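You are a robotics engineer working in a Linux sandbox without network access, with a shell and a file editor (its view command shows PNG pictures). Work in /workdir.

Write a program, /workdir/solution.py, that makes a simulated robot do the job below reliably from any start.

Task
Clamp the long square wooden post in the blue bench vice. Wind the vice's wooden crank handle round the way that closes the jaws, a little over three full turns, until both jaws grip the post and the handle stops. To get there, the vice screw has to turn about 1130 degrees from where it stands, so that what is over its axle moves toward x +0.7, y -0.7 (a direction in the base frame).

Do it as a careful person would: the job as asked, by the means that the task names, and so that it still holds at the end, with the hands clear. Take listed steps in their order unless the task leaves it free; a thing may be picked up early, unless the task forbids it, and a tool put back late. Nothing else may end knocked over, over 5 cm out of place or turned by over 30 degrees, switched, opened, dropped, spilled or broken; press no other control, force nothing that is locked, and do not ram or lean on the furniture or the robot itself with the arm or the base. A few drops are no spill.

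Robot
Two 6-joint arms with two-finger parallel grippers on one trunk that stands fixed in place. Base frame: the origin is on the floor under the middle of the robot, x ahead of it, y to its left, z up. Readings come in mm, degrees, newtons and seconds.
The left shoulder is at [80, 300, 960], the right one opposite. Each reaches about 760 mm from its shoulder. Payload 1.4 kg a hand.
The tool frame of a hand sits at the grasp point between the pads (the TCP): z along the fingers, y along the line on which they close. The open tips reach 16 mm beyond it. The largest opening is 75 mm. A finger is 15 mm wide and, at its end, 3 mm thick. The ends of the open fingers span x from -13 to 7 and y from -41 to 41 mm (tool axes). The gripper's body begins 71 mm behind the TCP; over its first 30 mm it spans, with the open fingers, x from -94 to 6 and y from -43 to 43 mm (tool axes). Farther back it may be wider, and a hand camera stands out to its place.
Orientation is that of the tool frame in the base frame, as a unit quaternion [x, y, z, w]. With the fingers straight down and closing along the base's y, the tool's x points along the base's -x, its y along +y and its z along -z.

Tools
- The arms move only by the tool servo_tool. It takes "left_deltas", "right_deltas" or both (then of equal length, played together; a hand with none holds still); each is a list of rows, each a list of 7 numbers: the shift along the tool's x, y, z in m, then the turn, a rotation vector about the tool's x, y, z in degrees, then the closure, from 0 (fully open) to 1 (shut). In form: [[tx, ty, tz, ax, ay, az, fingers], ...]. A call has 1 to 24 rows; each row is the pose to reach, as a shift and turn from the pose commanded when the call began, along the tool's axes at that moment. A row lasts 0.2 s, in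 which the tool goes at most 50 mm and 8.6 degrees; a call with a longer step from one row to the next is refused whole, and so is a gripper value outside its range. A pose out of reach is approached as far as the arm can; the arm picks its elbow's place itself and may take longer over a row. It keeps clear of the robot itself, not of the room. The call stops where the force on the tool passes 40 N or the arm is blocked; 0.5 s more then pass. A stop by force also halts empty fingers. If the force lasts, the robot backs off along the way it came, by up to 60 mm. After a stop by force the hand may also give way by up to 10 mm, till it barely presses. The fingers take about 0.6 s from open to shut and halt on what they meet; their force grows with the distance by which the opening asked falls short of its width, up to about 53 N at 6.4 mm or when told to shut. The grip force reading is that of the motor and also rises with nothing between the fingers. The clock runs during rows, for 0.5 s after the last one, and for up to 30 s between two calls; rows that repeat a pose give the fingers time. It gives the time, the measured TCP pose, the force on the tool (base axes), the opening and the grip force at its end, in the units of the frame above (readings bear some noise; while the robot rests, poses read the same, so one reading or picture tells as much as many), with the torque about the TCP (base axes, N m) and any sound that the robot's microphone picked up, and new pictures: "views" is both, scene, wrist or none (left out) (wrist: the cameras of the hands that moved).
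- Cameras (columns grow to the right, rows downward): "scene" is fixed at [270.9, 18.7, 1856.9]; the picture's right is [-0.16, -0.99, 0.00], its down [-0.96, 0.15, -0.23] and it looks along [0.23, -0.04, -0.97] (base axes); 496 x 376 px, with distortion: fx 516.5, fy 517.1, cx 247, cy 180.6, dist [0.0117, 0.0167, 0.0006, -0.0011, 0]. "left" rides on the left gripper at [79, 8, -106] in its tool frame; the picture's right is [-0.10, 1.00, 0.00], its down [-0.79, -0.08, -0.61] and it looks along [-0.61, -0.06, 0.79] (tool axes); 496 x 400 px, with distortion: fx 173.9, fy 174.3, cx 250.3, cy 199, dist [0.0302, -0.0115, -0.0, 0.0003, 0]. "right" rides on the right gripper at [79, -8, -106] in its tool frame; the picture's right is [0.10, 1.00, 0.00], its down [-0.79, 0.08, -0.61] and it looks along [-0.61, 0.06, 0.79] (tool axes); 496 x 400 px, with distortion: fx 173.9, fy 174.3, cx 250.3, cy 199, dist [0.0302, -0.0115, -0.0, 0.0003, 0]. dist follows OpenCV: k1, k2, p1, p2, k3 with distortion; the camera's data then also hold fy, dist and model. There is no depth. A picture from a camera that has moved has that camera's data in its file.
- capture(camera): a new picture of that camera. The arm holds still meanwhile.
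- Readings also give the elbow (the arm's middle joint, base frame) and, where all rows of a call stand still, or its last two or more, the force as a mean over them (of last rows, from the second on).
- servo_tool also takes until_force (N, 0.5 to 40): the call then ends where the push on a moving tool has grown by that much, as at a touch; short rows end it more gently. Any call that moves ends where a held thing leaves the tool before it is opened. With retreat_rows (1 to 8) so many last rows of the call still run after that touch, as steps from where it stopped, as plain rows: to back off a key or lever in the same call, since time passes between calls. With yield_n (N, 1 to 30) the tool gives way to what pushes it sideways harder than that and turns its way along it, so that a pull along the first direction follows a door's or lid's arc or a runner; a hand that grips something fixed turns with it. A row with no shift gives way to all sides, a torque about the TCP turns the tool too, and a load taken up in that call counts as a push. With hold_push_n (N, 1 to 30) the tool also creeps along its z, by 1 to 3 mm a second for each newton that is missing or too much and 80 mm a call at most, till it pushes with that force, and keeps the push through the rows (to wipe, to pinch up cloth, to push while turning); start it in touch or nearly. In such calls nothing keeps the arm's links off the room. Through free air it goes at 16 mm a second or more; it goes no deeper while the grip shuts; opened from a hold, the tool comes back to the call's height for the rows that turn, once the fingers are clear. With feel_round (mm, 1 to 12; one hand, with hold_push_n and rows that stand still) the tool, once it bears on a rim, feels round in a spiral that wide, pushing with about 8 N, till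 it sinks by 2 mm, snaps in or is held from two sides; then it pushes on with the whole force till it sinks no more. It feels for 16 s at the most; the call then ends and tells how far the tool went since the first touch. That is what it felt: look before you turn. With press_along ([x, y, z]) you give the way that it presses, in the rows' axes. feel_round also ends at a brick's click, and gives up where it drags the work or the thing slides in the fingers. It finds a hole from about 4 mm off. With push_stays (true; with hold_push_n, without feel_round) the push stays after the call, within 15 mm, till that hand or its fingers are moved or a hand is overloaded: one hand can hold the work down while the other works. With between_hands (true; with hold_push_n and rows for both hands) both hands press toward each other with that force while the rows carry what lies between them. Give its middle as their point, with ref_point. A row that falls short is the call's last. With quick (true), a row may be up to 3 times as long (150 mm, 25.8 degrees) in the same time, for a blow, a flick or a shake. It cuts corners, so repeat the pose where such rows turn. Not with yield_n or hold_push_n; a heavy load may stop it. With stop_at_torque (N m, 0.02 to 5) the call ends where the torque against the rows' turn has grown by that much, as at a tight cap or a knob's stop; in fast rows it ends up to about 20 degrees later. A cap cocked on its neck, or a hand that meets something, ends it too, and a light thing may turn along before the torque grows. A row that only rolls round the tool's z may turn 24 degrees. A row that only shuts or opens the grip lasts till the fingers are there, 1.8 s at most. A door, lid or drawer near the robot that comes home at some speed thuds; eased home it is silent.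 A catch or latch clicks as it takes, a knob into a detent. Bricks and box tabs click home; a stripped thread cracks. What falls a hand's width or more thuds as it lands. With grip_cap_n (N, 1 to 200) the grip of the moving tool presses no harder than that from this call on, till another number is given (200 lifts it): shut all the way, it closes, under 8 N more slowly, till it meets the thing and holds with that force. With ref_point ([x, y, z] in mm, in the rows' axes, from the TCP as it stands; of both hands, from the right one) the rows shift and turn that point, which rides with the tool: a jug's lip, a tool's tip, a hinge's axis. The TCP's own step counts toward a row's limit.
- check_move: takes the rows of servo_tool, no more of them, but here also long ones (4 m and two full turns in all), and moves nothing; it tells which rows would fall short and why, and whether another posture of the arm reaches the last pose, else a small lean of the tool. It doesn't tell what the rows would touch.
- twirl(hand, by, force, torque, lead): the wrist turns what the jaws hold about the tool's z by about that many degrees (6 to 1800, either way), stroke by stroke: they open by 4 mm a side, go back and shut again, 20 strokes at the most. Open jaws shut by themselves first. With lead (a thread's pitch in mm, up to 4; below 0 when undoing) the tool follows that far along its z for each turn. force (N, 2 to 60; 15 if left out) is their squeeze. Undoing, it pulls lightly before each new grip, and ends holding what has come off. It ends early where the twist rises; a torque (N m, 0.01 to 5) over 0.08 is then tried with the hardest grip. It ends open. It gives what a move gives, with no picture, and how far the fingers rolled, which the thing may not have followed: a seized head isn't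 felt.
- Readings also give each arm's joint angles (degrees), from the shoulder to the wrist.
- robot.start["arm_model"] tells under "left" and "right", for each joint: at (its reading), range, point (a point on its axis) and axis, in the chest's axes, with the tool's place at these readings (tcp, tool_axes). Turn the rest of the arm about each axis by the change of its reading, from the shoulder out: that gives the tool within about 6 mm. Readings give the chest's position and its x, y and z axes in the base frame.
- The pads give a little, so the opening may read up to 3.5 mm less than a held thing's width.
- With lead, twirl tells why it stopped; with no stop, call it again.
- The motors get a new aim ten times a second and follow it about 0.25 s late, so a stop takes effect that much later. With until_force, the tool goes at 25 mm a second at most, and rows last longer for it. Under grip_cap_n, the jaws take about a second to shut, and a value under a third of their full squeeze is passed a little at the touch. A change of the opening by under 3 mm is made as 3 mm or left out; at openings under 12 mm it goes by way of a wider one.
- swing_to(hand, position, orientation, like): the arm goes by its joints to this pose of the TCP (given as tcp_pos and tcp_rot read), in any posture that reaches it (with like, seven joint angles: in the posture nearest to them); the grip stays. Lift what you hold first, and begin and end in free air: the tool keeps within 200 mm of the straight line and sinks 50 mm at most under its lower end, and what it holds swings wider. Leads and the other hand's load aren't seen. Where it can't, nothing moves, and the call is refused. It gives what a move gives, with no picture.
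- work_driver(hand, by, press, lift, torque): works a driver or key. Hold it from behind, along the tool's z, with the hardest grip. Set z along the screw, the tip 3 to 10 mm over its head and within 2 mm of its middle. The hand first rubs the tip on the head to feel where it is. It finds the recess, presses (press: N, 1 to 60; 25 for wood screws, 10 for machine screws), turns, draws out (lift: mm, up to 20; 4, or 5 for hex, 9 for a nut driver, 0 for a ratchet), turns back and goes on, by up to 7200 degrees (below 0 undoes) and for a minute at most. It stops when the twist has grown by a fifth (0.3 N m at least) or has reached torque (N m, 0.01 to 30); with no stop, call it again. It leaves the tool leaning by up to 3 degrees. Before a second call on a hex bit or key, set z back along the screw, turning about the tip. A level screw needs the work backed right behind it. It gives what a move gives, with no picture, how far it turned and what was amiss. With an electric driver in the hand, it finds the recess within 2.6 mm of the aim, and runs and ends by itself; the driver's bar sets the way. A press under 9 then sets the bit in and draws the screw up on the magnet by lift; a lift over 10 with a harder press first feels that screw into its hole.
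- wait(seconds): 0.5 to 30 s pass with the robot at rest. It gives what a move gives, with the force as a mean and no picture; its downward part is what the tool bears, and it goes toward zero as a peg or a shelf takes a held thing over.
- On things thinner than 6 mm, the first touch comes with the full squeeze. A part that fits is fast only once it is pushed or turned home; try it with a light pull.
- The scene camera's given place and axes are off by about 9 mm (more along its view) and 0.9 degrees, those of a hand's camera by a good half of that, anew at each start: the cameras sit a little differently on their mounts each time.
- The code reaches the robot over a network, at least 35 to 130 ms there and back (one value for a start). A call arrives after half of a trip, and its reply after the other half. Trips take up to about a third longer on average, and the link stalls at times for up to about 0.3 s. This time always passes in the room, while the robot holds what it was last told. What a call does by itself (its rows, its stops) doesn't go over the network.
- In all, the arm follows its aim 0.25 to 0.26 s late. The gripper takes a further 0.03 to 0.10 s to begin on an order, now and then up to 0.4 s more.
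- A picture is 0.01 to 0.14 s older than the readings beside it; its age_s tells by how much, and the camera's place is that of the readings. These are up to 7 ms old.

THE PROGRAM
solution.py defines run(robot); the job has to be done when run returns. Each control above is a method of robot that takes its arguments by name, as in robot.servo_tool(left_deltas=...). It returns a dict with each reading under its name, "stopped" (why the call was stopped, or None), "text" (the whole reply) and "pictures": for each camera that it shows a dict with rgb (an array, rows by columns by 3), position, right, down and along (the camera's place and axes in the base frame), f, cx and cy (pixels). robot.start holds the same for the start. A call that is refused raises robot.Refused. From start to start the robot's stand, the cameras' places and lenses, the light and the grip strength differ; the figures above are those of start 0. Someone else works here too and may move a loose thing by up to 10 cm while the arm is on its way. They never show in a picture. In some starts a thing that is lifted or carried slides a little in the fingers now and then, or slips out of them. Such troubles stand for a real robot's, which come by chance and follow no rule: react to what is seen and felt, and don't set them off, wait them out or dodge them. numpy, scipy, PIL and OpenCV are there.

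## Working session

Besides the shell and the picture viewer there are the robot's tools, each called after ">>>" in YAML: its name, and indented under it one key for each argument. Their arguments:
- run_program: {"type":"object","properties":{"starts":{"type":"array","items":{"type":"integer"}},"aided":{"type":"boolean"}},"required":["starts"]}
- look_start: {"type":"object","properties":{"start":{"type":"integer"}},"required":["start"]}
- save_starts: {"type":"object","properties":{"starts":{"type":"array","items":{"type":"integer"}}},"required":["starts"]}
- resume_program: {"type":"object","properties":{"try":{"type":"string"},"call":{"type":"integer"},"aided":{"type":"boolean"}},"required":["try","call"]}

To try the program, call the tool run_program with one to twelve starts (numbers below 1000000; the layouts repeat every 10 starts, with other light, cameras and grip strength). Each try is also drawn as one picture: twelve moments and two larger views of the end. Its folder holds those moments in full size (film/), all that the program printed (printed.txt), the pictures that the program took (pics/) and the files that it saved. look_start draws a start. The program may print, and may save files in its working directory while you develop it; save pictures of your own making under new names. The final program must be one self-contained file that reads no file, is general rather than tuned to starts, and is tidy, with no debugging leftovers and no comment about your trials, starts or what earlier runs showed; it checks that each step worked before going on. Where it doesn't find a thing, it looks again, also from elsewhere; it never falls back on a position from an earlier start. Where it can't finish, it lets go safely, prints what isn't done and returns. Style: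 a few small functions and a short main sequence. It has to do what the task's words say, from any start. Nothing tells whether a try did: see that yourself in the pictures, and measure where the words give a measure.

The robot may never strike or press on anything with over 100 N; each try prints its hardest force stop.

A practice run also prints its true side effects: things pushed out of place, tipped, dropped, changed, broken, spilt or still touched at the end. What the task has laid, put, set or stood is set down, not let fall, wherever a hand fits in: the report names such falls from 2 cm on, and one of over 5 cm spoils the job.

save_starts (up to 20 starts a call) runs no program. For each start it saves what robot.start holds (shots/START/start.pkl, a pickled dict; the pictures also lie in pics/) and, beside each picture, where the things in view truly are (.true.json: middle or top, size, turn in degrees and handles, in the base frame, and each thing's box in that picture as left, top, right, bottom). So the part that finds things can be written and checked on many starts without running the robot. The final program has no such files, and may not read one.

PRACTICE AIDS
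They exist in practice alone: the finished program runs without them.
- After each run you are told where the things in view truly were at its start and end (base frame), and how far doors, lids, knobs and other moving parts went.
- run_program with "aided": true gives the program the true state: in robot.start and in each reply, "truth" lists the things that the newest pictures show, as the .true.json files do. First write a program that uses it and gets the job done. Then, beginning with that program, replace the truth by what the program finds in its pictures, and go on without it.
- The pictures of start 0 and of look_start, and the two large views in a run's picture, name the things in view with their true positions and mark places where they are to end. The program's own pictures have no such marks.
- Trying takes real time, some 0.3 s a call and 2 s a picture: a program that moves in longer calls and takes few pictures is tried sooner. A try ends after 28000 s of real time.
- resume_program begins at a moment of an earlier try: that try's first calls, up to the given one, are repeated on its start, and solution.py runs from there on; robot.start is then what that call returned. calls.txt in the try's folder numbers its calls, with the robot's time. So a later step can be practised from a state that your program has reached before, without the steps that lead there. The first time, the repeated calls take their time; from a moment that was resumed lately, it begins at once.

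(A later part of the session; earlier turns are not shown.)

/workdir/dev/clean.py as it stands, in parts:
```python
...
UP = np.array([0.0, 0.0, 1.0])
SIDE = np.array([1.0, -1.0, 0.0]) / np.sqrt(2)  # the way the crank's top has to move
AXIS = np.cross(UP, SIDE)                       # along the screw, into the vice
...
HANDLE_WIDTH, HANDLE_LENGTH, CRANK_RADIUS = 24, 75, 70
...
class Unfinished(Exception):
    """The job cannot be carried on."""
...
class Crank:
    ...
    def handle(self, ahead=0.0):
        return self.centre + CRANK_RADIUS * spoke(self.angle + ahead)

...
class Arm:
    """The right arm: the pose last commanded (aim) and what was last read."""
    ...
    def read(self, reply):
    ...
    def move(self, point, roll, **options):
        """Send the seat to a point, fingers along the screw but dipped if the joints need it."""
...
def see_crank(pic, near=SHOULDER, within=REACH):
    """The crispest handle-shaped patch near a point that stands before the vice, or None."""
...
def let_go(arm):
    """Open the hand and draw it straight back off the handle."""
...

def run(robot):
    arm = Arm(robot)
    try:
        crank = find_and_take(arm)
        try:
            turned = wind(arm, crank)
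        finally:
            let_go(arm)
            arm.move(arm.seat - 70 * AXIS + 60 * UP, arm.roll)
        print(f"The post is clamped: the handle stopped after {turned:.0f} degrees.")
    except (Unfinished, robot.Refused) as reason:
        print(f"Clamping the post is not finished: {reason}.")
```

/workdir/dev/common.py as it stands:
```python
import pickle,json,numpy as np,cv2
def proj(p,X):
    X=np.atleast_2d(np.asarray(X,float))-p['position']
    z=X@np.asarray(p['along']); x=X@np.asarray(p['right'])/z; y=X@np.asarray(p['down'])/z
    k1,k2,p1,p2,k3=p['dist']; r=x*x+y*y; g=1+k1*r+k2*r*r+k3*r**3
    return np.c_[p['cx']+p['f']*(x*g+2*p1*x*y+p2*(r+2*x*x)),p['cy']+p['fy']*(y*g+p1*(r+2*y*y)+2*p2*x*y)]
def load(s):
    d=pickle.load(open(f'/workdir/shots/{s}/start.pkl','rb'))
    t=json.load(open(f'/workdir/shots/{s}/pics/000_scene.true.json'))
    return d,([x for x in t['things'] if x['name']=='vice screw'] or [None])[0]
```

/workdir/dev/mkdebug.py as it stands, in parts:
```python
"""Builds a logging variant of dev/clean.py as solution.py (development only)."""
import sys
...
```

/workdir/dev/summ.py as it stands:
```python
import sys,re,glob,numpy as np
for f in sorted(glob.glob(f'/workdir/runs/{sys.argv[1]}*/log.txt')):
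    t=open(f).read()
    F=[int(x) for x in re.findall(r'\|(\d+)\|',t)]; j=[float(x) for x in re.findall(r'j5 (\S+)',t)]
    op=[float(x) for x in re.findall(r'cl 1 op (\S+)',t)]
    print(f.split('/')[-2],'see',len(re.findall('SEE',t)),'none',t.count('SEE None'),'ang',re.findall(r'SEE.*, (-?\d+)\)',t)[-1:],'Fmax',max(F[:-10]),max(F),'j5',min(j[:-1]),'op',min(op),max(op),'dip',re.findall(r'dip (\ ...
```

```bash
cd /workdir && python3 dev/summ.py 013; for s in 21 29 25 38; do echo == $s; grep -v '^  t' runs/013_start$s/log.txt | cut -c1-100 | sed 's/(array(//' | tr '\n' ';' ; echo; grep REACH runs/013_start$s/log.txt; done; grep -A16 -m1 'FAULT drop' runs/013_start29/log.txt; tail -12 runs/013_start29/log.txt
```

```text
013_start21 see 14 none 3 ang ['36'] Fmax 15 30 j5 -87.6 op 23.2 24.6 dip ['0'] TTTTTTTTTTT tlttlttltls le stopped after 1132 degrees.
013_start25 see 13 none 1 ang ['36'] Fmax 11 23 j5 -87.8 op 23.1 24.6 dip ['0'] TTTTTTTTTTT tlttlttltls le stopped after 1144 degrees.
013_start29 see 12 none 0 ang ['38'] Fmax 12 13 j5 -87.7 op 23.2 24.1 dip ['0'] TTTTTTTTTTT tlttlttltls le stopped after 1144 degrees.
013_start38 see 14 none 3 ang ['42'] Fmax 10 23 j5 -87.4 op 23.4 24.7 dip ['0'] TTTTTTTTTTT tlttlttltls le stopped after 1142 degrees.
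== 21
FAULT blind scene;SEE [362., 396., 999.]), 8);SEE [ 391.,  394., 1008.]), 2);SEE [ 379.,  399., 1004.]), 10);SEE [ 376.,  399., 1003.]), 6);FAULT entry off;ENTER False;SEE [363., 400., 985.]), -26);SEE [ 381.,  400., 1003.]), 8);SEE [ 376.,  402., 1004.]), 8);SEE [ 376.,  402., 1004.]), 10);ENTER True;TAKE True [376. 389. 932.] 11 dip 0.5;STROKE turned 89;TAKE True [376. 400. 932.] 93 dip 0.5;FAULT drop;STROKE lost 182;SEE [402., 394., 876.]), -168);ENTER True;TAKE True [376. 400. 931.] 184 dip 0.5;STROKE turned 274;TAKE True [376. 400. 931.] 271 dip 0.5;STROKE turned 451;TAKE True [376. 400. 931.] 453 dip 0.5;FAULT drop;STROKE lost 508;SEE [373., 432., 870.]), 154);ENTER True;TAKE True [376. 400. 932.] 512 dip 0.5;STROKE turned 631;TAKE True [376. 400. 932.] 629 dip 0.5;STROKE turned 811;TAKE True [376. 400. 932.] 813 dip 0.5;FAULT drop;STROKE lost 928;SEE None;SEE None;SEE None;ENTER True;TAKE True [376. 400. 932.] 929 dip 0.5;STROKE turned 991;TAKE True [376. 400. 932.] 988 dip 0.5;FAULT drop;STROKE lost 1121;SEE [371., 439., 988.]), 36);ENTER True;TAKE True [376. 400. 932.] 1116 dip 0.5;STROKE stopped 1142;The post is clamped: the handle stopped after 1132 degrees.;
  t80 roll 3 cl 0 op 75.0 seat [311. 397. 865.] err [20. -0. -3.] [-0.  1. -0.] F [ 3.  0. -3.] |4| j5 -87.5 dip 0 REACH
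  t148 roll 0 cl 0 op 75.0 seat [292. 438. 874.] err [ 1.  1. 11.] [-0. -0. -4.] F [-1. -2.  2.] |3| j5 -87.5 dip 0 REACH
  t217 roll 30 cl 0 op 75.0 seat [321. 367. 860.] err [30.  0. -8.] [1. 1. 0.] F [ 3.  1. -3.] |4| j5 -87.6 dip 0 REACH
  t226 roll 0 cl 0 op 75.0 seat [293. 362. 860.] err [ 2. 12. 15.] [ 0.  0. -0.] F [0. 1. 3.] |3| j5 -86.9 dip 4 REACH
== 29
FAULT blind scene;SEE [ 380.,  393., 1003.]), 0);SEE [ 385.,  391., 1023.]), -2);SEE [ 383.,  390., 1020.]), -4);SEE [ 381.,  391., 1018.]), -4);FAULT entry off;ENTER False;SEE [366., 415., 989.]), 58);SEE [ 379.,  394., 1018.]), 4);SEE [ 382.,  395., 1019.]), 0);SEE [ 383.,  395., 1021.]), 0);ENTER True;TAKE True [383. 395. 945.] 1 dip 0.0;STROKE turned 90;TAKE True [383. 392. 945.] 91 dip 0.0;FAULT drop;STROKE lost 173;SEE [374., 410., 880.]), 166);ENTER True;TAKE True [383. 392. 942.] 167 dip 0.0;STROKE turned 278;TAKE True [383. 391. 942.] 278 dip 0.0;STROKE turned 451;TAKE True [383. 391. 942.] 451 dip 0.0;FAULT drop;STROKE lost 499;SEE [371., 442., 894.]), 132);ENTER True;TAKE True [383. 392. 941.] 497 dip 0.0;STROKE turned 639;TAKE True [383. 390. 942.] 638 dip 0.0;STROKE turned 810;TAKE True [383. 391. 942.] 811 dip 0.0;FAULT drop;STROKE lost 930;SEE [373., 364., 883.]), -154);ENTER True;TAKE True [383. 392. 943.] 925 dip 0.0;STROKE turned 997;TAKE True [383. 391. 944.] 997 dip 0.0;FAULT drop;STROKE lost 1124;SEE [ 380.,  432., 1004.]), 38);ENTER True;TAKE True [383. 391. 943.] 1117 dip 0.0;STROKE stopped 1144;The post is clamped: the handle stopped after 1144 degrees.;
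  t79 roll -5 cl 0 op 75.0 seat [309. 404. 872.] err [12.  3. -2.] [ 0.  1. -1.] F [0. 0. 0.] |1| j5 -87.7 dip 0 REACH
  t127 roll 100 cl 0 op 75.0 seat [381. 457. 942.] err [-3. -3. 11.] [-2.  1. -3.] F [-0. -1.  1.] |1| j5 -67.9 dip 0 REACH
  t219 roll 33 cl 0 op 75.0 seat [316. 358. 884.] err [18.  1.  1.] [ 0.  0. -0.] F [ 3.  1. -5.] |6| j5 -87.3 dip 0 REACH
== 25
FAULT blind scene;SEE [392., 447., 994.]), -2);SEE [ 396.,  447., 1003.]), -2);SEE [387., 448., 999.]), -2);SEE [ 391.,  448., 1002.]), -2);FAULT entry off;ENTER False;SEE [377., 463., 972.]), -28);SEE [384., 450., 998.]), 2);SEE [382., 450., 997.]), 2);SEE [ 387.,  450., 1001.]), 0);ENTER True;TAKE True [387. 450. 928.] 1 dip 0.0;STROKE turned 88;TAKE True [387. 448. 928.] 89 dip 0.0;FAULT drop;STROKE lost 175;SEE None;SEE [402., 449., 871.]), 178);ENTER True;TAKE True [387. 448. 927.] 179 dip 0.0;STROKE turned 273;TAKE True [387. 448. 927.] 274 dip 0.0;STROKE turned 457;TAKE True [387. 448. 927.] 455 dip 0.0;FAULT drop;STROKE lost 511;SEE [389., 483., 870.]), 144);ENTER True;TAKE True [387. 449. 925.] 509 dip 0.0;STROKE turned 628;TAKE True [387. 449. 925.] 626 dip 0.0;STROKE turned 810;TAKE True [387. 448. 925.] 811 dip 0.0;FAULT drop;STROKE lost 925;SEE [406., 413., 881.]), -148);ENTER True;TAKE True [387. 450. 928.] 932 dip 0.0;STROKE turned 991;TAKE True [387. 448. 928.] 989 dip 0.0;FAULT drop;STROKE lost 1116;SEE [386., 486., 986.]), 36);ENTER True;TAKE True [387. 448. 928.] 1115 dip 0.0;STROKE stopped 1144;The post is clamped: the handle stopped after 1144 degrees.;
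  t78 roll 0 cl 0 op 75.0 seat [303. 455. 860.] err [ 1.  1. 21.] [-0. -0. -0.] F [-2. -1.  3.] |4| j5 -87.6 dip 0 REACH
  t220 roll 0 cl 0 op 75.0 seat [303. 420. 866.] err [ 1. -2. 13.] [ 0.  0. 26.] F [ 2.  1. -3.] |4| j5 -87.8 dip 0 REACH
== 38
FAULT blind scene;SEE [385., 453., 989.]), 0);SEE [389., 451., 993.]), 0);SEE [382., 451., 991.]), 0);SEE [384., 451., 993.]), -2);FAULT entry off;ENTER False;SEE [378., 490., 953.]), 32);SEE [386., 454., 993.]), 0);SEE [384., 452., 992.]), 2);SEE [389., 452., 997.]), 0);ENTER True;TAKE True [389. 452. 924.] 1 dip 0.0;STROKE turned 90;TAKE True [389. 452. 924.] 92 dip 0.0;FAULT drop;STROKE lost 179;SEE None;SEE None;SEE None;ENTER True;TAKE True [389. 452. 923.] 179 dip 0.0;STROKE turned 277;TAKE True [389. 452. 923.] 276 dip 0.0;STROKE turned 457;TAKE True [389. 451. 923.] 457 dip 0.0;FAULT drop;STROKE lost 513;SEE [389., 482., 865.]), 152);ENTER True;TAKE True [389. 452. 923.] 512 dip 0.0;STROKE turned 627;TAKE True [389. 452. 923.] 626 dip 0.0;STROKE turned 812;TAKE True [389. 452. 923.] 813 dip 0.0;FAULT drop;STROKE lost 932;SEE [387., 420., 873.]), -148);ENTER True;TAKE True [389. 452. 923.] 932 dip 0.0;STROKE turned 996;TAKE True [389. 451. 923.] 995 dip 0.0;FAULT drop;STROKE lost 1130;SEE [386., 504., 969.]), 42);ENTER True;TAKE True [389. 452. 924.] 1130 dip 0.0;STROKE stopped 1142;The post is clamped: the handle stopped after 1142 degrees.;
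  t78 roll 0 cl 0 op 74.9 seat [303. 453. 856.] err [-1.  0. 10.] [-0.  0. -1.] F [ 1.  0. -2.] |2| j5 -87.4 dip 0 REACH
  t221 roll 32 cl 0 op 74.9 seat [310. 416. 865.] err [7. 1. 2.] [ 0.  0. -0.] F [ 3.  1. -2.] |4| j5 -87.4 dip 0 REACH
FAULT drop
  t75 roll -5 cl 0 op 75.0 seat [382. 401. 873.] err [-1.  3. -2.] [ 0.  1. -1.] F [ 3.  0. -1.] |3| j5 -75.3 dip 0 
STROKE lost 173
  t76 roll -5 cl 0 op 75.0 seat [382. 401. 873.] err [-1.  3. -2.] [ 0.  1. -1.] F [ 3.  0. -0.] |3| j5 -75.4 dip 0 
  t77 roll -5 cl 0 op 75.0 seat [382. 402. 875.] err [-1.  2.  2.] [ 0.  0. -1.] F [ 1.  0. -0.] |1| j5 -75.8 dip 0 
  t79 roll -5 cl 0 op 75.0 seat [309. 404. 872.] err [12.  3. -2.] [ 0.  1. -1.] F [0. 0. 0.] |1| j5 -87.7 dip 0 REACH
  t80 roll -5 cl 0 op 75.0 seat [298. 401. 878.] err [1. 1. 5.] [-0. -1.  0.] F [ 2.  2. -4.] |5| j5 -83.0 dip 4 
  t80 roll 0 cl 0 op 75.0 seat [296. 400. 872.] err [-2. -0.  5.] [-0. -0. -1.] F [-2. -1.  4.] |4| j5 -82.7 dip 4 
  t81 roll 0 cl 0 op 75.0 seat [298. 400. 865.] err [-3. -1.  3.] [-0.  0. -1.] F [-2. -1.  3.] |3| j5 -82.9 dip 4 
SEE (array([374., 410., 880.]), 166)
  t84 roll -15 cl 0 op 75.0 seat [303. 411. 873.] err [-5.  0. -4.] [-0.  1.  1.] F [-1.  0. -2.] |2| j5 -79.4 dip 4 
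  t84 roll -15 cl 0 op 75.0 seat [309. 411. 878.] err [-4.  1. -4.] [-0.  1.  0.] F [-0.  1. -3.] |3| j5 -78.0 dip 4 
  t88 roll -15 cl 0 op 75.0 seat [380. 411. 887.] err [-3.  1.  9.] [ 0. -1. -0.] F [-5. -1.  2.] |5| j5 -68.4 dip 4 
ENTER True
  t91 roll 75 cl 0 op 75.0 seat [383. 409. 882.] err [-1. -1.  5.] [ 0.  0. -1.] F [-3. -2.  3.] |5| j5 -75.2 dip 0 
  t92 roll 75 cl 0 op 75.0 seat [383. 411. 877.] err [-1. -1.  4.] [ 0.  0. -0.] F [-4. -3.  4.] |6| j5 -75.7 dip 0 
  t93 roll 75 cl 1 op 24.1 seat [384. 412. 875.] err [-0.  0.  3.] [-0. -0. -1.] F [ 1. -0.  0.] |1| j5 -76.3 dip 0 
TAKE True [383. 391. 943.] 1117 dip 0.0
  t290 roll 67 cl 1 op 23.2 seat [383. 448. 983.] err [-1. -6. 12.] [-2.  0. -4.] F [-1. -3.  2.] |4| j5 -59.2 dip 0 
  t291 roll 85 cl 1 op 23.6 seat [382. 453. 975.] err [-2. -7. 25.] [-4.  1. -5.] F [-4. -5.  4.] |7| j5 -65.1 dip 0 
  t292 roll 93 cl 1 op 23.6 seat [381. 452. 974.] err [-2. -8. 34.] [-5.  2. -4.] F [-5. -6.  7.] |10| j5 -67.9 dip 0 
  t292 roll 93 cl 1 op 23.7 seat [381. 453. 974.] err [ -3. -13.  42.] [-6.  3. -4.] F [-5. -6.  6.] |10| j5 -69.3 dip 0 
  t293 roll 94 cl 1 op 23.8 seat [381. 453. 973.] err [ -3. -17.  51.] [-6.  4. -5.] F [-7. -6.  9.] |13| j5 -70.8 dip 0 
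STROKE stopped 1144
  t294 roll 94 cl 0 op 75.0 seat [383. 462. 948.] err [-1. -8. 27.] [-3.  2. -2.] F [-0. -1.  3.] |4| j5 -68.3 dip 0 
  t296 roll 94 cl 0 op 74.8 seat [378. 454. 975.] err [-4.  2.  2.] [-1.  0.  0.] F [ 3.  3. -3.] |5| j5 -61.5 dip 0 
  t298 roll 94 cl 0 op 74.8 seat [295. 453. 973.] err [-2. -0.  0.] [0. 0. 0.] F [ 4.  1. -4.] |6| j5 -70.4 dip 0 
  t300 roll 94 cl 0 op 74.8 seat [ 224.  453. 1036.] err [-1.  0.  2.] [-1.  0. -1.] F [ 3.  1. -3.] |5| j5 -62.8 dip 0 
The post is clamped: the handle stopped after 1144 degrees.
```

```bash
cd /workdir && python3 - <<'E'
s=open('dev/clean.py').read()
s=s.replace('''def run(robot):
    arm = Arm(robot)
''','''def withdraw(arm, crank):
    """Leave the handle where it stands and take the hand well clear of it."""
    let_go(arm)
    arm.move(arm.seat - 70 * AXIS + 60 * UP, arm.roll)
    if (crank.handle() - arm.seat) @ AXIS < HANDLE_LENGTH:
        raise Unfinished("the hand is not clear of the handle")


def run(robot):
    arm = Arm(robot)
''')
s=s.replace('''        finally:
            let_go(arm)
            arm.move(arm.seat - 70 * AXIS + 60 * UP, arm.roll)
''','''        finally:
            withdraw(arm, crank)
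''')
open('dev/clean.py','w').write(s)
E
python3 dev/mkdebug.py && python3 -c "import ast;ast.parse(open('solution.py').read())"
```

```text
(no output)
```

>>> run_program:
  starts: [100,211,322,433,544,655,766,877,988,1099,2013,3027]

```text
start 100: the program ran to its end; ended at 176 s after 115 calls; force stops 0; side effects: none; picture: runs/014_start100/film.png
truly, at the start (base frame, mm): vice screw middle [640.0, 4.0, 971.0], turned to 0.0 degrees (shut 0.0, open 3060.0); lock bench first top drawer middle [355.0, 652.0, 718.0], slid to 0.0 (shut 0.0, open 368.0)
truly, at the end (base frame, mm): vice screw middle [668.0, -25.0, 948.0], turned to 1140.3 degrees (shut 0.0, open 3060.0); vice jaw middle [749.0, 113.0, 970.0], slid to 25.3 (shut 0.0, open 68.0); offcut middle [780.0, 143.0, 972.0], turned 135.0 degrees; lock bench first top drawer middle [355.0, 652.0, 718.0], slid to 0.0 (shut 0.0, open 368.0)
truly, parts that move: vice screw turns from 0 (shut) to 3060 (open) degrees: 0 at the start, 0 to 1140.3 on the way, 1140.3 at the end; lock bench first top drawer slides from 0 (shut) to 368 (open) mm: 0 at the start, 0 to 0 on the way, 0 at the end; vice jaw slides from 0 (shut) to 68 (open) mm: 0 at the start, 0 to 25.3 on the way, 25.3 at the end; sample door thumb turn turns from 0 (shut) to 90 (open) degrees: 0 at the start, 0 to 0 on the way, 0 at the end
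The post is clamped: the handle stopped after 1141 degrees.

start 211: the program ran to its end; ended at 166 s after 111 calls; force stops 0; side effects: none; picture: runs/014_start211/film.png
truly, at the start (base frame, mm): vice screw middle [569.0, 4.0, 971.0], turned to 0.0 degrees (shut 0.0, open 3060.0); vice jaw middle [660.0, 95.0, 970.0], slid to 0.0 (shut 0.0, open 68.0); offcut middle [701.0, 135.0, 972.0], turned 135.0 degrees; lock bench first top drawer middle [284.0, 652.0, 718.0], slid to 0.0 (shut 0.0, open 368.0)
truly, at the end (base frame, mm): vice screw middle [598.0, -25.0, 948.0], turned to 1140.3 degrees (shut 0.0, open 3060.0); vice jaw middle [678.0, 113.0, 970.0], slid to 25.3 (shut 0.0, open 68.0); offcut middle [709.0, 143.0, 972.0], turned 135.0 degrees; lock bench first top drawer middle [284.0, 652.0, 718.0], slid to 0.0 (shut 0.0, open 368.0)
truly, parts that move: vice screw turns from 0 (shut) to 3060 (open) degrees: 0 at the start, 0 to 1140.3 on the way, 1140.3 at the end; vice jaw slides from 0 (shut) to 68 (open) mm: 0 at the start, 0 to 25.3 on the way, 25.3 at the end; lock bench first top drawer slides from 0 (shut) to 368 (open) mm: 0 at the start, 0 to 0 on the way, 0 at the end; sample door thumb turn turns from 0 (shut) to 90 (open) degrees: 0 at the start, 0 to 0 on the way, 0 at the end
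The post is clamped: the handle stopped after 1134 degrees.

start 322: the program ran to its end; ended at 168 s after 113 calls; force stops 0; side effects: none; picture: runs/014_start322/film.png
truly, at the start (base frame, mm): vice screw middle [605.0, -32.0, 971.0], turned to 0.0 degrees (shut 0.0, open 3060.0); lock bench first top drawer middle [319.0, 616.0, 718.0], slid to 0.0 (shut 0.0, open 368.0); vice jaw middle [696.0, 59.0, 970.0], slid to 0.0 (shut 0.0, open 68.0)
truly, at the end (base frame, mm): vice screw middle [633.0, -60.0, 948.0], turned to 1140.5 degrees (shut 0.0, open 3060.0); vice jaw middle [714.0, 77.0, 970.0], slid to 25.3 (shut 0.0, open 68.0); offcut middle [744.0, 108.0, 972.0], turned 135.0 degrees; lock bench first top drawer middle [319.0, 616.0, 718.0], slid to 0.0 (shut 0.0, open 368.0)
truly, parts that move: vice screw turns from 0 (shut) to 3060 (open) degrees: 0 at the start, 0 to 1140.5 on the way, 1140.5 at the end; lock bench first top drawer slides from 0 (shut) to 368 (open) mm: 0 at the start, 0 to 0 on the way, 0 at the end; vice jaw slides from 0 (shut) to 68 (open) mm: 0 at the start, 0 to 25.3 on the way, 25.3 at the end; sample door thumb turn turns from 0 (shut) to 90 (open) degrees: 0 at the start, 0 to 0 on the way, 0 at the end
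The post is clamped: the handle stopped after 1140 degrees.

start 433: the program ran to its end; ended at 178 s after 119 calls; force stops 0; side effects: none; picture: runs/014_start433/film.png
truly, at the start (base frame, mm): vice screw middle [640.0, 4.0, 971.0], turned to 0.0 degrees (shut 0.0, open 3060.0); lock bench first top drawer middle [355.0, 652.0, 718.0], slid to 0.0 (shut 0.0, open 368.0)
truly, at the end (base frame, mm): vice screw middle [668.0, -25.0, 949.0], turned to 1139.3 degrees (shut 0.0, open 3060.0); vice jaw middle [749.0, 113.0, 970.0], slid to 25.3 (shut 0.0, open 68.0); offcut middle [780.0, 143.0, 972.0], turned 135.0 degrees; lock bench first top drawer middle [355.0, 652.0, 718.0], slid to 0.0 (shut 0.0, open 368.0)
truly, parts that move: vice screw turns from 0 (shut) to 3060 (open) degrees: 0 at the start, 0 to 1139.3 on the way, 1139.3 at the end; lock bench first top drawer slides from 0 (shut) to 368 (open) mm: 0 at the start, 0 to 0 on the way, 0 at the end; vice jaw slides from 0 (shut) to 68 (open) mm: 0 at the start, 0 to 25.3 on the way, 25.3 at the end; sample door thumb turn turns from 0 (shut) to 90 (open) degrees: 0 at the start, 0 to 0 on the way, 0 at the end
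The post is clamped: the handle stopped after 1142 degrees.

start 544: the program ran to its end; ended at 176 s after 115 calls; force stops 0; side effects: none; picture: runs/014_start544/film.png
truly, at the start (base frame, mm): vice screw middle [569.0, 4.0, 971.0], turned to 0.0 degrees (shut 0.0, open 3060.0); vice jaw middle [660.0, 95.0, 970.0], slid to 0.0 (shut 0.0, open 68.0); offcut middle [701.0, 135.0, 972.0], turned 135.0 degrees; lock bench first top drawer middle [284.0, 652.0, 718.0], slid to 0.0 (shut 0.0, open 368.0)
truly, at the end (base frame, mm): vice screw middle [598.0, -25.0, 947.0], turned to 1140.9 degrees (shut 0.0, open 3060.0); vice jaw middle [678.0, 113.0, 970.0], slid to 25.3 (shut 0.0, open 68.0); offcut middle [709.0, 143.0, 972.0], turned 135.0 degrees; lock bench first top drawer middle [284.0, 652.0, 718.0], slid to 0.0 (shut 0.0, open 368.0)
truly, parts that move: vice screw turns from 0 (shut) to 3060 (open) degrees: 0 at the start, 0 to 1141.2 on the way, 1140.9 at the end; vice jaw slides from 0 (shut) to 68 (open) mm: 0 at the start, 0 to 25.4 on the way, 25.3 at the end; lock bench first top drawer slides from 0 (shut) to 368 (open) mm: 0 at the start, 0 to 0 on the way, 0 at the end; sample door thumb turn turns from 0 (shut) to 90 (open) degrees: 0 at the start, 0 to 0 on the way, 0 at the end
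The post is clamped: the handle stopped after 1139 degrees.

start 655: the program ran to its end; ended at 179 s after 115 calls; force stops 0; side effects: none; picture: runs/014_start655/film.png
truly, at the start (base frame, mm): vice screw middle [605.0, -32.0, 971.0], turned to 0.0 degrees (shut 0.0, open 3060.0); lock bench first top drawer middle [319.0, 616.0, 718.0], slid to 0.0 (shut 0.0, open 368.0); vice jaw middle [696.0, 59.0, 970.0], slid to 0.0 (shut 0.0, open 68.0)
truly, at the end (base frame, mm): vice screw middle [633.0, -60.0, 948.0], turned to 1140.1 degrees (shut 0.0, open 3060.0); vice jaw middle [714.0, 77.0, 970.0], slid to 25.3 (shut 0.0, open 68.0); offcut middle [744.0, 108.0, 972.0], turned 135.0 degrees; lock bench first top drawer middle [319.0, 616.0, 718.0], slid to 0.0 (shut 0.0, open 368.0)
truly, parts that move: vice screw turns from 0 (shut) to 3060 (open) degrees: 0 at the start, 0 to 1140.2 on the way, 1140.1 at the end; lock bench first top drawer slides from 0 (shut) to 368 (open) mm: 0 at the start, 0 to 0 on the way, 0 at the end; vice jaw slides from 0 (shut) to 68 (open) mm: 0 at the start, 0 to 25.3 on the way, 25.3 at the end; sample door thumb turn turns from 0 (shut) to 90 (open) degrees: 0 at the start, 0 to 0 on the way, 0 at the end
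The post is clamped: the handle stopped after 1141 degrees.

start 766: the program ran to its end; ended at 183 s after 115 calls; force stops 0; side effects: none; picture: runs/014_start766/film.png
truly, at the start (base frame, mm): vice screw middle [640.0, 4.0, 971.0], turned to 0.0 degrees (shut 0.0, open 3060.0); lock bench first top drawer middle [355.0, 652.0, 718.0], slid to 0.0 (shut 0.0, open 368.0)
truly, at the end (base frame, mm): vice screw middle [669.0, -25.0, 948.0], turned to 1140.7 degrees (shut 0.0, open 3060.0); vice jaw middle [749.0, 113.0, 970.0], slid to 25.3 (shut 0.0, open 68.0); offcut middle [780.0, 143.0, 972.0], turned 135.0 degrees; lock bench first top drawer middle [355.0, 652.0, 718.0], slid to 0.0 (shut 0.0, open 368.0)
truly, parts that move: vice screw turns from 0 (shut) to 3060 (open) degrees: 0 at the start, 0 to 1140.7 on the way, 1140.7 at the end; lock bench first top drawer slides from 0 (shut) to 368 (open) mm: 0 at the start, 0 to 0 on the way, 0 at the end; vice jaw slides from 0 (shut) to 68 (open) mm: 0 at the start, 0 to 25.3 on the way, 25.3 at the end; sample door thumb turn turns from 0 (shut) to 90 (open) degrees: 0 at the start, 0 to 0 on the way, 0 at the end
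The post is clamped: the handle stopped after 1142 degrees.

start 877: the program ran to its end; ended at 175 s after 119 calls; force stops 0; side effects: none; picture: runs/014_start877/film.png
truly, at the start (base frame, mm): vice screw middle [569.0, 4.0, 971.0], turned to 0.0 degrees (shut 0.0, open 3060.0); vice jaw middle [660.0, 95.0, 970.0], slid to 0.0 (shut 0.0, open 68.0); offcut middle [701.0, 135.0, 972.0], turned 135.0 degrees; lock bench first top drawer middle [284.0, 652.0, 718.0], slid to 0.0 (shut 0.0, open 368.0)
truly, at the end (base frame, mm): vice screw middle [597.0, -25.0, 949.0], turned to 1139.2 degrees (shut 0.0, open 3060.0); vice jaw middle [678.0, 113.0, 970.0], slid to 25.3 (shut 0.0, open 68.0); offcut middle [709.0, 143.0, 972.0], turned 135.0 degrees; lock bench first top drawer middle [284.0, 652.0, 718.0], slid to 0.0 (shut 0.0, open 368.0)
truly, parts that move: vice screw turns from 0 (shut) to 3060 (open) degrees: 0 at the start, 0 to 1139.3 on the way, 1139.2 at the end; vice jaw slides from 0 (shut) to 68 (open) mm: 0 at the start, 0 to 25.3 on the way, 25.3 at the end; lock bench first top drawer slides from 0 (shut) to 368 (open) mm: 0 at the start, 0 to 0 on the way, 0 at the end; sample door thumb turn turns from 0 (shut) to 90 (open) degrees: 0 at the start, 0 to 0 on the way, 0 at the end
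The post is clamped: the handle stopped after 1148 degrees.

start 988: the program ran to its end; ended at 169 s after 113 calls; force stops 0; side effects: none; picture: runs/014_start988/film.png
truly, at the start (base frame, mm): vice screw middle [605.0, -32.0, 971.0], turned to 0.0 degrees (shut 0.0, open 3060.0); lock bench first top drawer middle [319.0, 616.0, 718.0], slid to 0.0 (shut 0.0, open 368.0); vice jaw middle [696.0, 59.0, 970.0], slid to 0.0 (shut 0.0, open 68.0)
truly, at the end (base frame, mm): vice screw middle [633.0, -60.0, 948.0], turned to 1140.6 degrees (shut 0.0, open 3060.0); vice jaw middle [714.0, 77.0, 970.0], slid to 25.3 (shut 0.0, open 68.0); offcut middle [744.0, 108.0, 972.0], turned 135.0 degrees; lock bench first top drawer middle [319.0, 616.0, 718.0], slid to 0.0 (shut 0.0, open 368.0)
truly, parts that move: vice screw turns from 0 (shut) to 3060 (open) degrees: 0 at the start, 0 to 1140.7 on the way, 1140.6 at the end; lock bench first top drawer slides from 0 (shut) to 368 (open) mm: 0 at the start, 0 to 0 on the way, 0 at the end; vice jaw slides from 0 (shut) to 68 (open) mm: 0 at the start, 0 to 25.3 on the way, 25.3 at the end; sample door thumb turn turns from 0 (shut) to 90 (open) degrees: 0 at the start, 0 to 0 on the way, 0 at the end
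The post is clamped: the handle stopped after 1145 degrees.

start 1099: the program ran to its end; ended at 180 s after 118 calls; force stops 0; side effects: none; picture: runs/014_start1099/film.png
truly, at the start (base frame, mm): vice screw middle [569.0, 4.0, 971.0], turned to 0.0 degrees (shut 0.0, open 3060.0); vice jaw middle [660.0, 95.0, 970.0], slid to 0.0 (shut 0.0, open 68.0); offcut middle [701.0, 135.0, 972.0], turned 135.0 degrees; lock bench first top drawer middle [284.0, 652.0, 718.0], slid to 0.0 (shut 0.0, open 368.0)
truly, at the end (base frame, mm): vice screw middle [598.0, -25.0, 949.0], turned to 1139.5 degrees (shut 0.0, open 3060.0); vice jaw middle [678.0, 113.0, 970.0], slid to 25.3 (shut 0.0, open 68.0); offcut middle [709.0, 143.0, 972.0], turned 135.0 degrees; lock bench first top drawer middle [284.0, 652.0, 718.0], slid to 0.0 (shut 0.0, open 368.0)
truly, parts that move: vice screw turns from 0 (shut) to 3060 (open) degrees: 0 at the start, 0 to 1139.5 on the way, 1139.5 at the end; vice jaw slides from 0 (shut) to 68 (open) mm: 0 at the start, 0 to 25.3 on the way, 25.3 at the end; lock bench first top drawer slides from 0 (shut) to 368 (open) mm: 0 at the start, 0 to 0 on the way, 0 at the end; sample door thumb turn turns from 0 (shut) to 90 (open) degrees: 0 at the start, 0 to 0 on the way, 0 at the end
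The post is clamped: the handle stopped after 1148 degrees.

start 2013: the program ran to its end; ended at 177 s after 118 calls; force stops 0; side effects: none; picture: runs/014_start2013/film.png
truly, at the start (base frame, mm): vice screw middle [640.0, 4.0, 971.0], turned to 0.0 degrees (shut 0.0, open 3060.0); lock bench first top drawer middle [355.0, 652.0, 718.0], slid to 0.0 (shut 0.0, open 368.0)
truly, at the end (base frame, mm): vice screw middle [668.0, -25.0, 949.0], turned to 1139.2 degrees (shut 0.0, open 3060.0); vice jaw middle [749.0, 113.0, 970.0], slid to 25.3 (shut 0.0, open 68.0); offcut middle [780.0, 143.0, 972.0], turned 135.0 degrees; lock bench first top drawer middle [355.0, 652.0, 718.0], slid to 0.0 (shut 0.0, open 368.0)
truly, parts that move: vice screw turns from 0 (shut) to 3060 (open) degrees: 0 at the start, 0 to 1139.2 on the way, 1139.2 at the end; lock bench first top drawer slides from 0 (shut) to 368 (open) mm: 0 at the start, 0 to 0 on the way, 0 at the end; vice jaw slides from 0 (shut) to 68 (open) mm: 0 at the start, 0 to 25.3 on the way, 25.3 at the end; sample door thumb turn turns from 0 (shut) to 90 (open) degrees: 0 at the start, 0 to 0 on the way, 0 at the end
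The post is clamped: the handle stopped after 1142 degrees.

start 3027: the program ran to its end; ended at 170 s after 116 calls; force stops 0; side effects: none; picture: runs/014_start3027/film.png
truly, at the start (base frame, mm): vice screw middle [569.0, 4.0, 971.0], turned to 0.0 degrees (shut 0.0, open 3060.0); vice jaw middle [660.0, 95.0, 970.0], slid to 0.0 (shut 0.0, open 68.0); offcut middle [701.0, 135.0, 972.0], turned 135.0 degrees; lock bench first top drawer middle [284.0, 652.0, 718.0], slid to 0.0 (shut 0.0, open 368.0)
truly, at the end (base frame, mm): vice screw middle [598.0, -25.0, 948.0], turned to 1140.0 degrees (shut 0.0, open 3060.0); vice jaw middle [678.0, 113.0, 970.0], slid to 25.3 (shut 0.0, open 68.0); offcut middle [709.0, 143.0, 972.0], turned 135.0 degrees; lock bench first top drawer middle [284.0, 652.0, 718.0], slid to 0.0 (shut 0.0, open 368.0)
truly, parts that move: vice screw turns from 0 (shut) to 3060 (open) degrees: 0 at the start, 0 to 1140 on the way, 1140 at the end; vice jaw slides from 0 (shut) to 68 (open) mm: 0 at the start, 0 to 25.3 on the way, 25.3 at the end; lock bench first top drawer slides from 0 (shut) to 368 (open) mm: 0 at the start, 0 to 0 on the way, 0 at the end; sample door thumb turn turns from 0 (shut) to 90 (open) degrees: 0 at the start, 0 to 0 on the way, 0 at the end
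The post is clamped: the handle stopped after 1149 degrees.
```

```bash
cd /workdir; python3 dev/summ.py 014; grep -c REACH runs/014*/log.txt | tr '\n' ' '; for f in runs/014*/log.txt; do grep SEE $f | sed 's/SEE (array(//' | tr '\n' ' '; grep -m1 TAKE $f;  grep TAKE $f | tail -1; done
```

```text
014_start100 see 4 none 0 ang ['0'] Fmax 15 23 j5 -69.2 op 23.3 25.2 dip ['0'] TTTTTTT tttttts le stopped after 1141 degrees.
014_start1099 see 4 none 0 ang ['-4'] Fmax 10 18 j5 -77.2 op 23.2 24.4 dip ['0'] TTTTTTT tttttts le stopped after 1148 degrees.
014_start2013 see 4 none 0 ang ['2'] Fmax 11 21 j5 -73.0 op 23.5 24.4 dip ['0'] TTTTTTT tttttts le stopped after 1142 degrees.
014_start211 see 4 none 0 ang ['8'] Fmax 14 31 j5 -83.0 op 23.5 24.5 dip ['1'] TTTTTTT tttttts le stopped after 1134 degrees.
014_start3027 see 4 none 0 ang ['-2'] Fmax 12 21 j5 -82.6 op 23.2 26.0 dip ['0'] TTTTTTT tttttts le stopped after 1149 degrees.
014_start322 see 4 none 0 ang ['2'] Fmax 9 23 j5 -79.0 op 23.5 25.2 dip ['0'] TTTTTTT tttttts le stopped after 1140 degrees.
014_start433 see 4 none 0 ang ['2'] Fmax 9 21 j5 -68.6 op 23.4 24.4 dip ['0'] TTTTTTT tttttts le stopped after 1142 degrees.
014_start544 see 4 none 0 ang ['2'] Fmax 10 26 j5 -78.4 op 23.2 25.0 dip ['2'] TTTTTTT tttttts le stopped after 1139 degrees.
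014_start655 see 4 none 0 ang ['2'] Fmax 9 24 j5 -76.0 op 23.3 24.4 dip ['0'] TTTTTTT tttttts le stopped after 1141 degrees.
014_start766 see 4 none 0 ang ['0'] Fmax 15 27 j5 -72.9 op 23.3 26.0 dip ['0'] TTTTTTT tttttts le stopped after 1142 degrees.
014_start877 see 4 none 0 ang ['-2'] Fmax 16 21 j5 -77.2 op 23.2 25.2 dip ['0'] TTTTTTT tttttts le stopped after 1148 degrees.
014_start988 see 4 none 0 ang ['-2'] Fmax 10 24 j5 -76.5 op 23.2 24.9 dip ['0'] TTTTTTT tttttts le stopped after 1145 degrees.
runs/014_start100/log.txt:0 runs/014_start1099/log.txt:1 runs/014_start2013/log.txt:0 runs/014_start211/log.txt:0 runs/014_start3027/log.txt:0 runs/014_start322/log.txt:0 runs/014_start433/log.txt:0 runs/014_start544/log.txt:0 runs/014_start655/log.txt:0 runs/014_start766/log.txt:0 runs/014_start877/log.txt:0 runs/014_start988/log.txt:0 [447., 442., 981.]), 32) [443., 452., 987.]), -2) [441., 452., 987.]), 2) [431., 452., 983.]), 0) TAKE True [431. 452. 920.] 3 dip 0.0
TAKE True [431. 453. 920.] 991 dip 0.0
[381., 426., 970.]), 24) [ 382.,  387., 1022.]), -2) [ 382.,  391., 1020.]), -2) [ 381.,  391., 1020.]), -4) TAKE True [381. 396. 942.] -4 dip 0.0
TAKE True [381. 389. 943.] 990 dip 0.0
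[434., 452., 962.]), 52) [ 428.,  436., 1026.]), 0) [ 429.,  438., 1021.]), 0) [ 428.,  438., 1019.]), 2) TAKE True [428. 435. 944.] 4 dip 0.0
TAKE True [428. 439. 944.] 997 dip 0.0
[410., 421., 943.]), 30) [ 376.,  402., 1006.]), 8) [ 374.,  398., 1002.]), 6) [371., 400., 999.]), 8) TAKE True [371. 390. 932.] 11 dip 1.2
TAKE True [371. 400. 931.] 989 dip 1.2
[402., 406., 948.]), -22) [ 367.,  377., 1037.]), -4) [ 375.,  383., 1036.]), -2) [ 377.,  383., 1035.]), -2) TAKE True [377. 386. 954.] -1 dip 0.0
TAKE True [377. 383. 954.] 1003 dip 0.0
[392., 461., 952.]), 4) [388., 464., 994.]), 2) [392., 456., 994.]), 2) [389., 453., 993.]), 2) TAKE True [389. 451. 925.] 2 dip 0.0
TAKE True [389. 449. 925.] 988 dip 0.0
[469., 464., 977.]), 26) [ 424.,  439., 1022.]), 4) [ 428.,  439., 1021.]), 2) [ 422.,  439., 1015.]), 2) TAKE True [422. 437. 943.] 5 dip 0.0
TAKE True [422. 439. 944.] 998 dip 0.0
[384., 398., 970.]), 26) [392., 411., 967.]), 2) [392., 408., 975.]), 2) [395., 408., 977.]), 2) TAKE True [395. 406. 910.] 3 dip 1.9
TAKE True [395. 407. 910.] 994 dip 1.9
[378., 462., 970.]), 24) [389., 447., 996.]), -2) [384., 448., 997.]), -2) [388., 448., 999.]), 2) TAKE True [388. 445. 928.] 4 dip 0.0
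TAKE True [388. 448. 928.] 993 dip 0.0
[447., 452., 955.]), 26) [426., 461., 967.]), 2) [442., 456., 982.]), 2) [436., 456., 981.]), 0) TAKE True [436. 456. 915.] 1 dip 0.0
TAKE True [436. 455. 915.] 990 dip 0.0
[ 385.,  401., 1007.]), 46) [ 376.,  377., 1038.]), -2) [ 377.,  383., 1038.]), 0) [ 377.,  382., 1034.]), -2) TAKE True [377. 385. 954.] -1 dip 0.0
TAKE True [377. 383. 954.] 1001 dip 0.0
[358., 462., 972.]), 28) [388., 449., 991.]), 0) [387., 451., 994.]), -2) [381., 451., 991.]), -2) TAKE True [381. 453. 923.] -2 dip 0.4
TAKE True [381. 451. 924.] 992 dip 0.4
```

```bash
cd /workdir && cat dev/test_vis.py
```

```text
import sys,glob,time; sys.path.insert(0,'dev')
from common import *
from clean import *
import clean
B=np.array([AXIS,SIDE,UP])
class O: pass
for f in sorted(glob.glob('runs/004*/looks.pkl')):
    h,out=pickle.load(open(f,'rb')); s=f[14:16]
    for p,tcp,q in out:
        a=O(); a.tcp=np.array(tcp); a.rot=Rot.from_quat(q); a.robot=O(); a.robot.capture=lambda camera:{'pictures':{'right':p}}
        P=hand_picture(a); c=see_crank(P)
        s+=f" | {a.rot.inv().apply(P['position']-p['position']).round().astype(int)} "+(f"{(B@(c.handle()-h)).round().astype(int)} {c.angle}" if c else 'None')
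    print(s)
E_=[]
for s in range(60):
    d,t=load(s); c=see_crank(d['pictures']['scene']); E_.append(B@(c.handle()-t['handles'][0]))
print(np.mean(E_,0),np.std(E_,0),np.min(E_,0),np.max(E_,0))
```

>>> save_starts:
  starts: [5000,5001,5002,5003,5004,5005,5006,5007,5008,5009,5010,5011,5012,5013,5014,5015,5016,5017,5018,5019]

```text
shots/5000: start.pkl, pics/000_scene.true.json, pics/000_right.true.json, pics/000_left.true.json
shots/5001: start.pkl, pics/000_scene.true.json, pics/000_right.true.json, pics/000_left.true.json
shots/5002: start.pkl, pics/000_scene.true.json, pics/000_right.true.json, pics/000_left.true.json
shots/5003: start.pkl, pics/000_scene.true.json, pics/000_right.true.json, pics/000_left.true.json
shots/5004: start.pkl, pics/000_scene.true.json, pics/000_right.true.json, pics/000_left.true.json
shots/5005: start.pkl, pics/000_scene.true.json, pics/000_right.true.json, pics/000_left.true.json
shots/5006: start.pkl, pics/000_scene.true.json, pics/000_right.true.json, pics/000_left.true.json
shots/5007: start.pkl, pics/000_scene.true.json, pics/000_right.true.json, pics/000_left.true.json
shots/5008: start.pkl, pics/000_scene.true.json, pics/000_right.true.json, pics/000_left.true.json
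shots/5009: start.pkl, pics/000_scene.true.json, pics/000_right.true.json, pics/000_left.true.json
shots/5010: start.pkl, pics/000_scene.true.json, pics/000_right.true.json, pics/000_left.true.json
shots/5011: start.pkl, pics/000_scene.true.json, pics/000_right.true.json, pics/000_left.true.json
shots/5012: start.pkl, pics/000_scene.true.json, pics/000_right.true.json, pics/000_left.true.json
shots/5013: start.pkl, pics/000_scene.true.json, pics/000_right.true.json, pics/000_left.true.json
shots/5014: start.pkl, pics/000_scene.true.json, pics/000_right.true.json, pics/000_left.true.json
shots/5015: start.pkl, pics/000_scene.true.json, pics/000_right.true.json, pics/000_left.true.json
shots/5016: start.pkl, pics/000_scene.true.json, pics/000_right.true.json, pics/000_left.true.json
shots/5017: start.pkl, pics/000_scene.true.json, pics/000_right.true.json, pics/000_left.true.json
shots/5018: start.pkl, pics/000_scene.true.json, pics/000_right.true.json, pics/000_left.true.json
shots/5019: start.pkl, pics/000_scene.true.json, pics/000_right.true.json, pics/000_left.true.json
```

>>> save_starts:
  starts: [70020,70021,70022,70023,70024,70025,70026,70027,70028,70029,70030,70031,70032,70033,70034,70035,70036,70037,70038,70039]

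```text
shots/70020: start.pkl, pics/000_scene.true.json, pics/000_right.true.json, pics/000_left.true.json
shots/70021: start.pkl, pics/000_scene.true.json, pics/000_right.true.json, pics/000_left.true.json
shots/70022: start.pkl, pics/000_scene.true.json, pics/000_right.true.json, pics/000_left.true.json
shots/70023: start.pkl, pics/000_scene.true.json, pics/000_right.true.json, pics/000_left.true.json
shots/70024: start.pkl, pics/000_scene.true.json, pics/000_right.true.json, pics/000_left.true.json
shots/70025: start.pkl, pics/000_scene.true.json, pics/000_right.true.json, pics/000_left.true.json
shots/70026: start.pkl, pics/000_scene.true.json, pics/000_right.true.json, pics/000_left.true.json
shots/70027: start.pkl, pics/000_scene.true.json, pics/000_right.true.json, pics/000_left.true.json
shots/70028: start.pkl, pics/000_scene.true.json, pics/000_right.true.json, pics/000_left.true.json
shots/70029: start.pkl, pics/000_scene.true.json, pics/000_right.true.json, pics/000_left.true.json
shots/70030: start.pkl, pics/000_scene.true.json, pics/000_right.true.json, pics/000_left.true.json
shots/70031: start.pkl, pics/000_scene.true.json, pics/000_right.true.json, pics/000_left.true.json
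shots/70032: start.pkl, pics/000_scene.true.json, pics/000_right.true.json, pics/000_left.true.json
shots/70033: start.pkl, pics/000_scene.true.json, pics/000_right.true.json, pics/000_left.true.json
shots/70034: start.pkl, pics/000_scene.true.json, pics/000_right.true.json, pics/000_left.true.json
shots/70035: start.pkl, pics/000_scene.true.json, pics/000_right.true.json, pics/000_left.true.json
shots/70036: start.pkl, pics/000_scene.true.json, pics/000_right.true.json, pics/000_left.true.json
shots/70037: start.pkl, pics/000_scene.true.json, pics/000_right.true.json, pics/000_left.true.json
shots/70038: start.pkl, pics/000_scene.true.json, pics/000_right.true.json, pics/000_left.true.json
shots/70039: start.pkl, pics/000_scene.true.json, pics/000_right.true.json, pics/000_left.true.json
```

```bash
cd /workdir && cat dev/common.py && cat > dev/test_vis2.py <<'E'
import sys,glob,time,os; sys.path.insert(0,'dev')
from common import *
from clean import *
B=np.array([AXIS,SIDE,UP]); E_=[]
for s in sorted(int(x) for x in os.listdir('shots') if int(x)>=5000):
    d,t=load(s); t0=time.time(); c=see_crank(d['pictures']['scene'])
    e=c and B@(c.handle()-t['handles'][0])
    print(s,c and e.round(),np.round(t['handles'][0]),d['pictures']['scene']['rgb'].mean(axis=(0,1)).round(),round(time.time()-t0,1))
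    if c: E_.append(e)
print(len(E_),np.mean(E_,0),np.std(E_,0),np.min(E_,0),np.max(E_,0))
E
python3 dev/test_vis2.py
```

```text
import pickle,json,numpy as np,cv2
def proj(p,X):
    X=np.atleast_2d(np.asarray(X,float))-p['position']
    z=X@np.asarray(p['along']); x=X@np.asarray(p['right'])/z; y=X@np.asarray(p['down'])/z
    k1,k2,p1,p2,k3=p['dist']; r=x*x+y*y; g=1+k1*r+k2*r*r+k3*r**3
    return np.c_[p['cx']+p['f']*(x*g+2*p1*x*y+p2*(r+2*x*x)),p['cy']+p['fy']*(y*g+p1*(r+2*y*y)+2*p2*x*y)]
def load(s):
    d=pickle.load(open(f'/workdir/shots/{s}/start.pkl','rb'))
    t=json.load(open(f'/workdir/shots/{s}/pics/000_scene.true.json'))
    return d,([x for x in t['things'] if x['name']=='vice screw'] or [None])[0]
5000 [ 27.   7. -42.] [619. -18. 995.] [115. 106.  99.] 0.4
5001 [ -1.   9. -39.] [548. -18. 995.] [154. 131. 107.] 0.7
5002 [ 20.  10. -23.] [583. -53. 995.] [132. 117.  95.] 0.5
5003 [ 17.   9. -22.] [619. -18. 995.] [144. 124. 107.] 0.5
5004 [ 20.  21. -16.] [548. -18. 995.] [127. 112.  95.] 0.4
5005 [  8.  15. -10.] [583. -53. 995.] [128. 111.  91.] 0.7
5006 [-5. 12. -6.] [619. -18. 995.] [136. 120. 100.] 0.4
5007 [14. -2. -4.] [548. -18. 995.] [126. 113. 102.] 1.1
5008 [ 11.  14. -12.] [583. -53. 995.] [132. 109.  89.] 0.6
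5009 [ 11.  -7. -25.] [548. -18. 995.] [130. 115.  94.] 0.5
5010 [  3.  18. -29.] [619. -18. 995.] [127. 119. 105.] 0.4
5011 [  6.  -1. -16.] [548. -18. 995.] [146. 133. 116.] 0.6
5012 [-15.   6. -23.] [583. -53. 995.] [106.  94.  81.] 0.3
5013 [ 45.  11. -13.] [619. -18. 995.] [127. 115.  99.] 0.4
5014 [ -2.  -5. -22.] [548. -18. 995.] [131. 110.  87.] 0.3
5015 [ 27.  15. -11.] [583. -53. 995.] [135. 125. 106.] 0.4
5016 [ 8. -1. 12.] [619. -18. 995.] [143. 121.  97.] 0.5
5017 [-5.  1.  7.] [548. -18. 995.] [144. 130. 110.] 0.5
5018 [17.  3.  1.] [583. -53. 995.] [153. 136. 112.] 0.5
5019 [19. 11. -9.] [548. -18. 995.] [116. 106.  91.] 0.5
70020 [ 28.  11. -17.] [619. -18. 995.] [139. 130. 127.] 0.4
70021 [ -2.  13. -21.] [548. -18. 995.] [131. 120. 105.] 0.5
70022 [  0.   7. -30.] [583. -53. 995.] [154. 140. 123.] 0.3
70023 [ 19.  10. -15.] [619. -18. 995.] [149. 127. 109.] 0.3
70024 [ 24.   3. -21.] [548. -18. 995.] [151. 137. 120.] 0.4
70025 [ 10.  15. -14.] [583. -53. 995.] [127. 115.  97.] 0.4
70026 [  9.  25. -24.] [619. -18. 995.] [164. 143. 127.] 0.2
70027 [ -3. -16.  21.] [548. -18. 995.] [133. 106.  78.] 0.7
70028 [  7. -12. -14.] [583. -53. 995.] [121. 104.  87.] 0.4
70029 [ -5.  14. -24.] [548. -18. 995.] [155. 132. 105.] 0.6
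70030 [ 24.   8. -41.] [619. -18. 995.] [147. 131. 115.] 0.5
70031 [ 14. -40. -19.] [548. -18. 995.] [127. 113. 101.] 0.7
70032 None [583. -53. 995.] [185. 172. 147.] 0.2
70033 [ 25.   5. -35.] [619. -18. 995.] [141. 125. 106.] 0.4
70034 [  2.  10. -27.] [548. -18. 995.] [133. 125. 110.] 0.7
70035 [  5.  -2. -41.] [583. -53. 995.] [129. 112.  97.] 0.5
70036 [ 26.  16. -61.] [619. -18. 995.] [126. 115.  99.] 0.5
70037 [ 8. -1. -6.] [548. -18. 995.] [115. 103.  88.] 0.4
70038 [ 17.  13. -34.] [583. -53. 995.] [132. 123. 107.] 0.5
70039 [  8.  18. -24.] [548. -18. 995.] [117. 111. 100.] 0.4
39 [ 11.28590456   6.19329077 -19.1996022 ] [12.07441519 11.48816984 15.37439091] [-14.99691326 -40.05104611 -61.18755343] [45.36600833 25.35545117 20.52194093]
```

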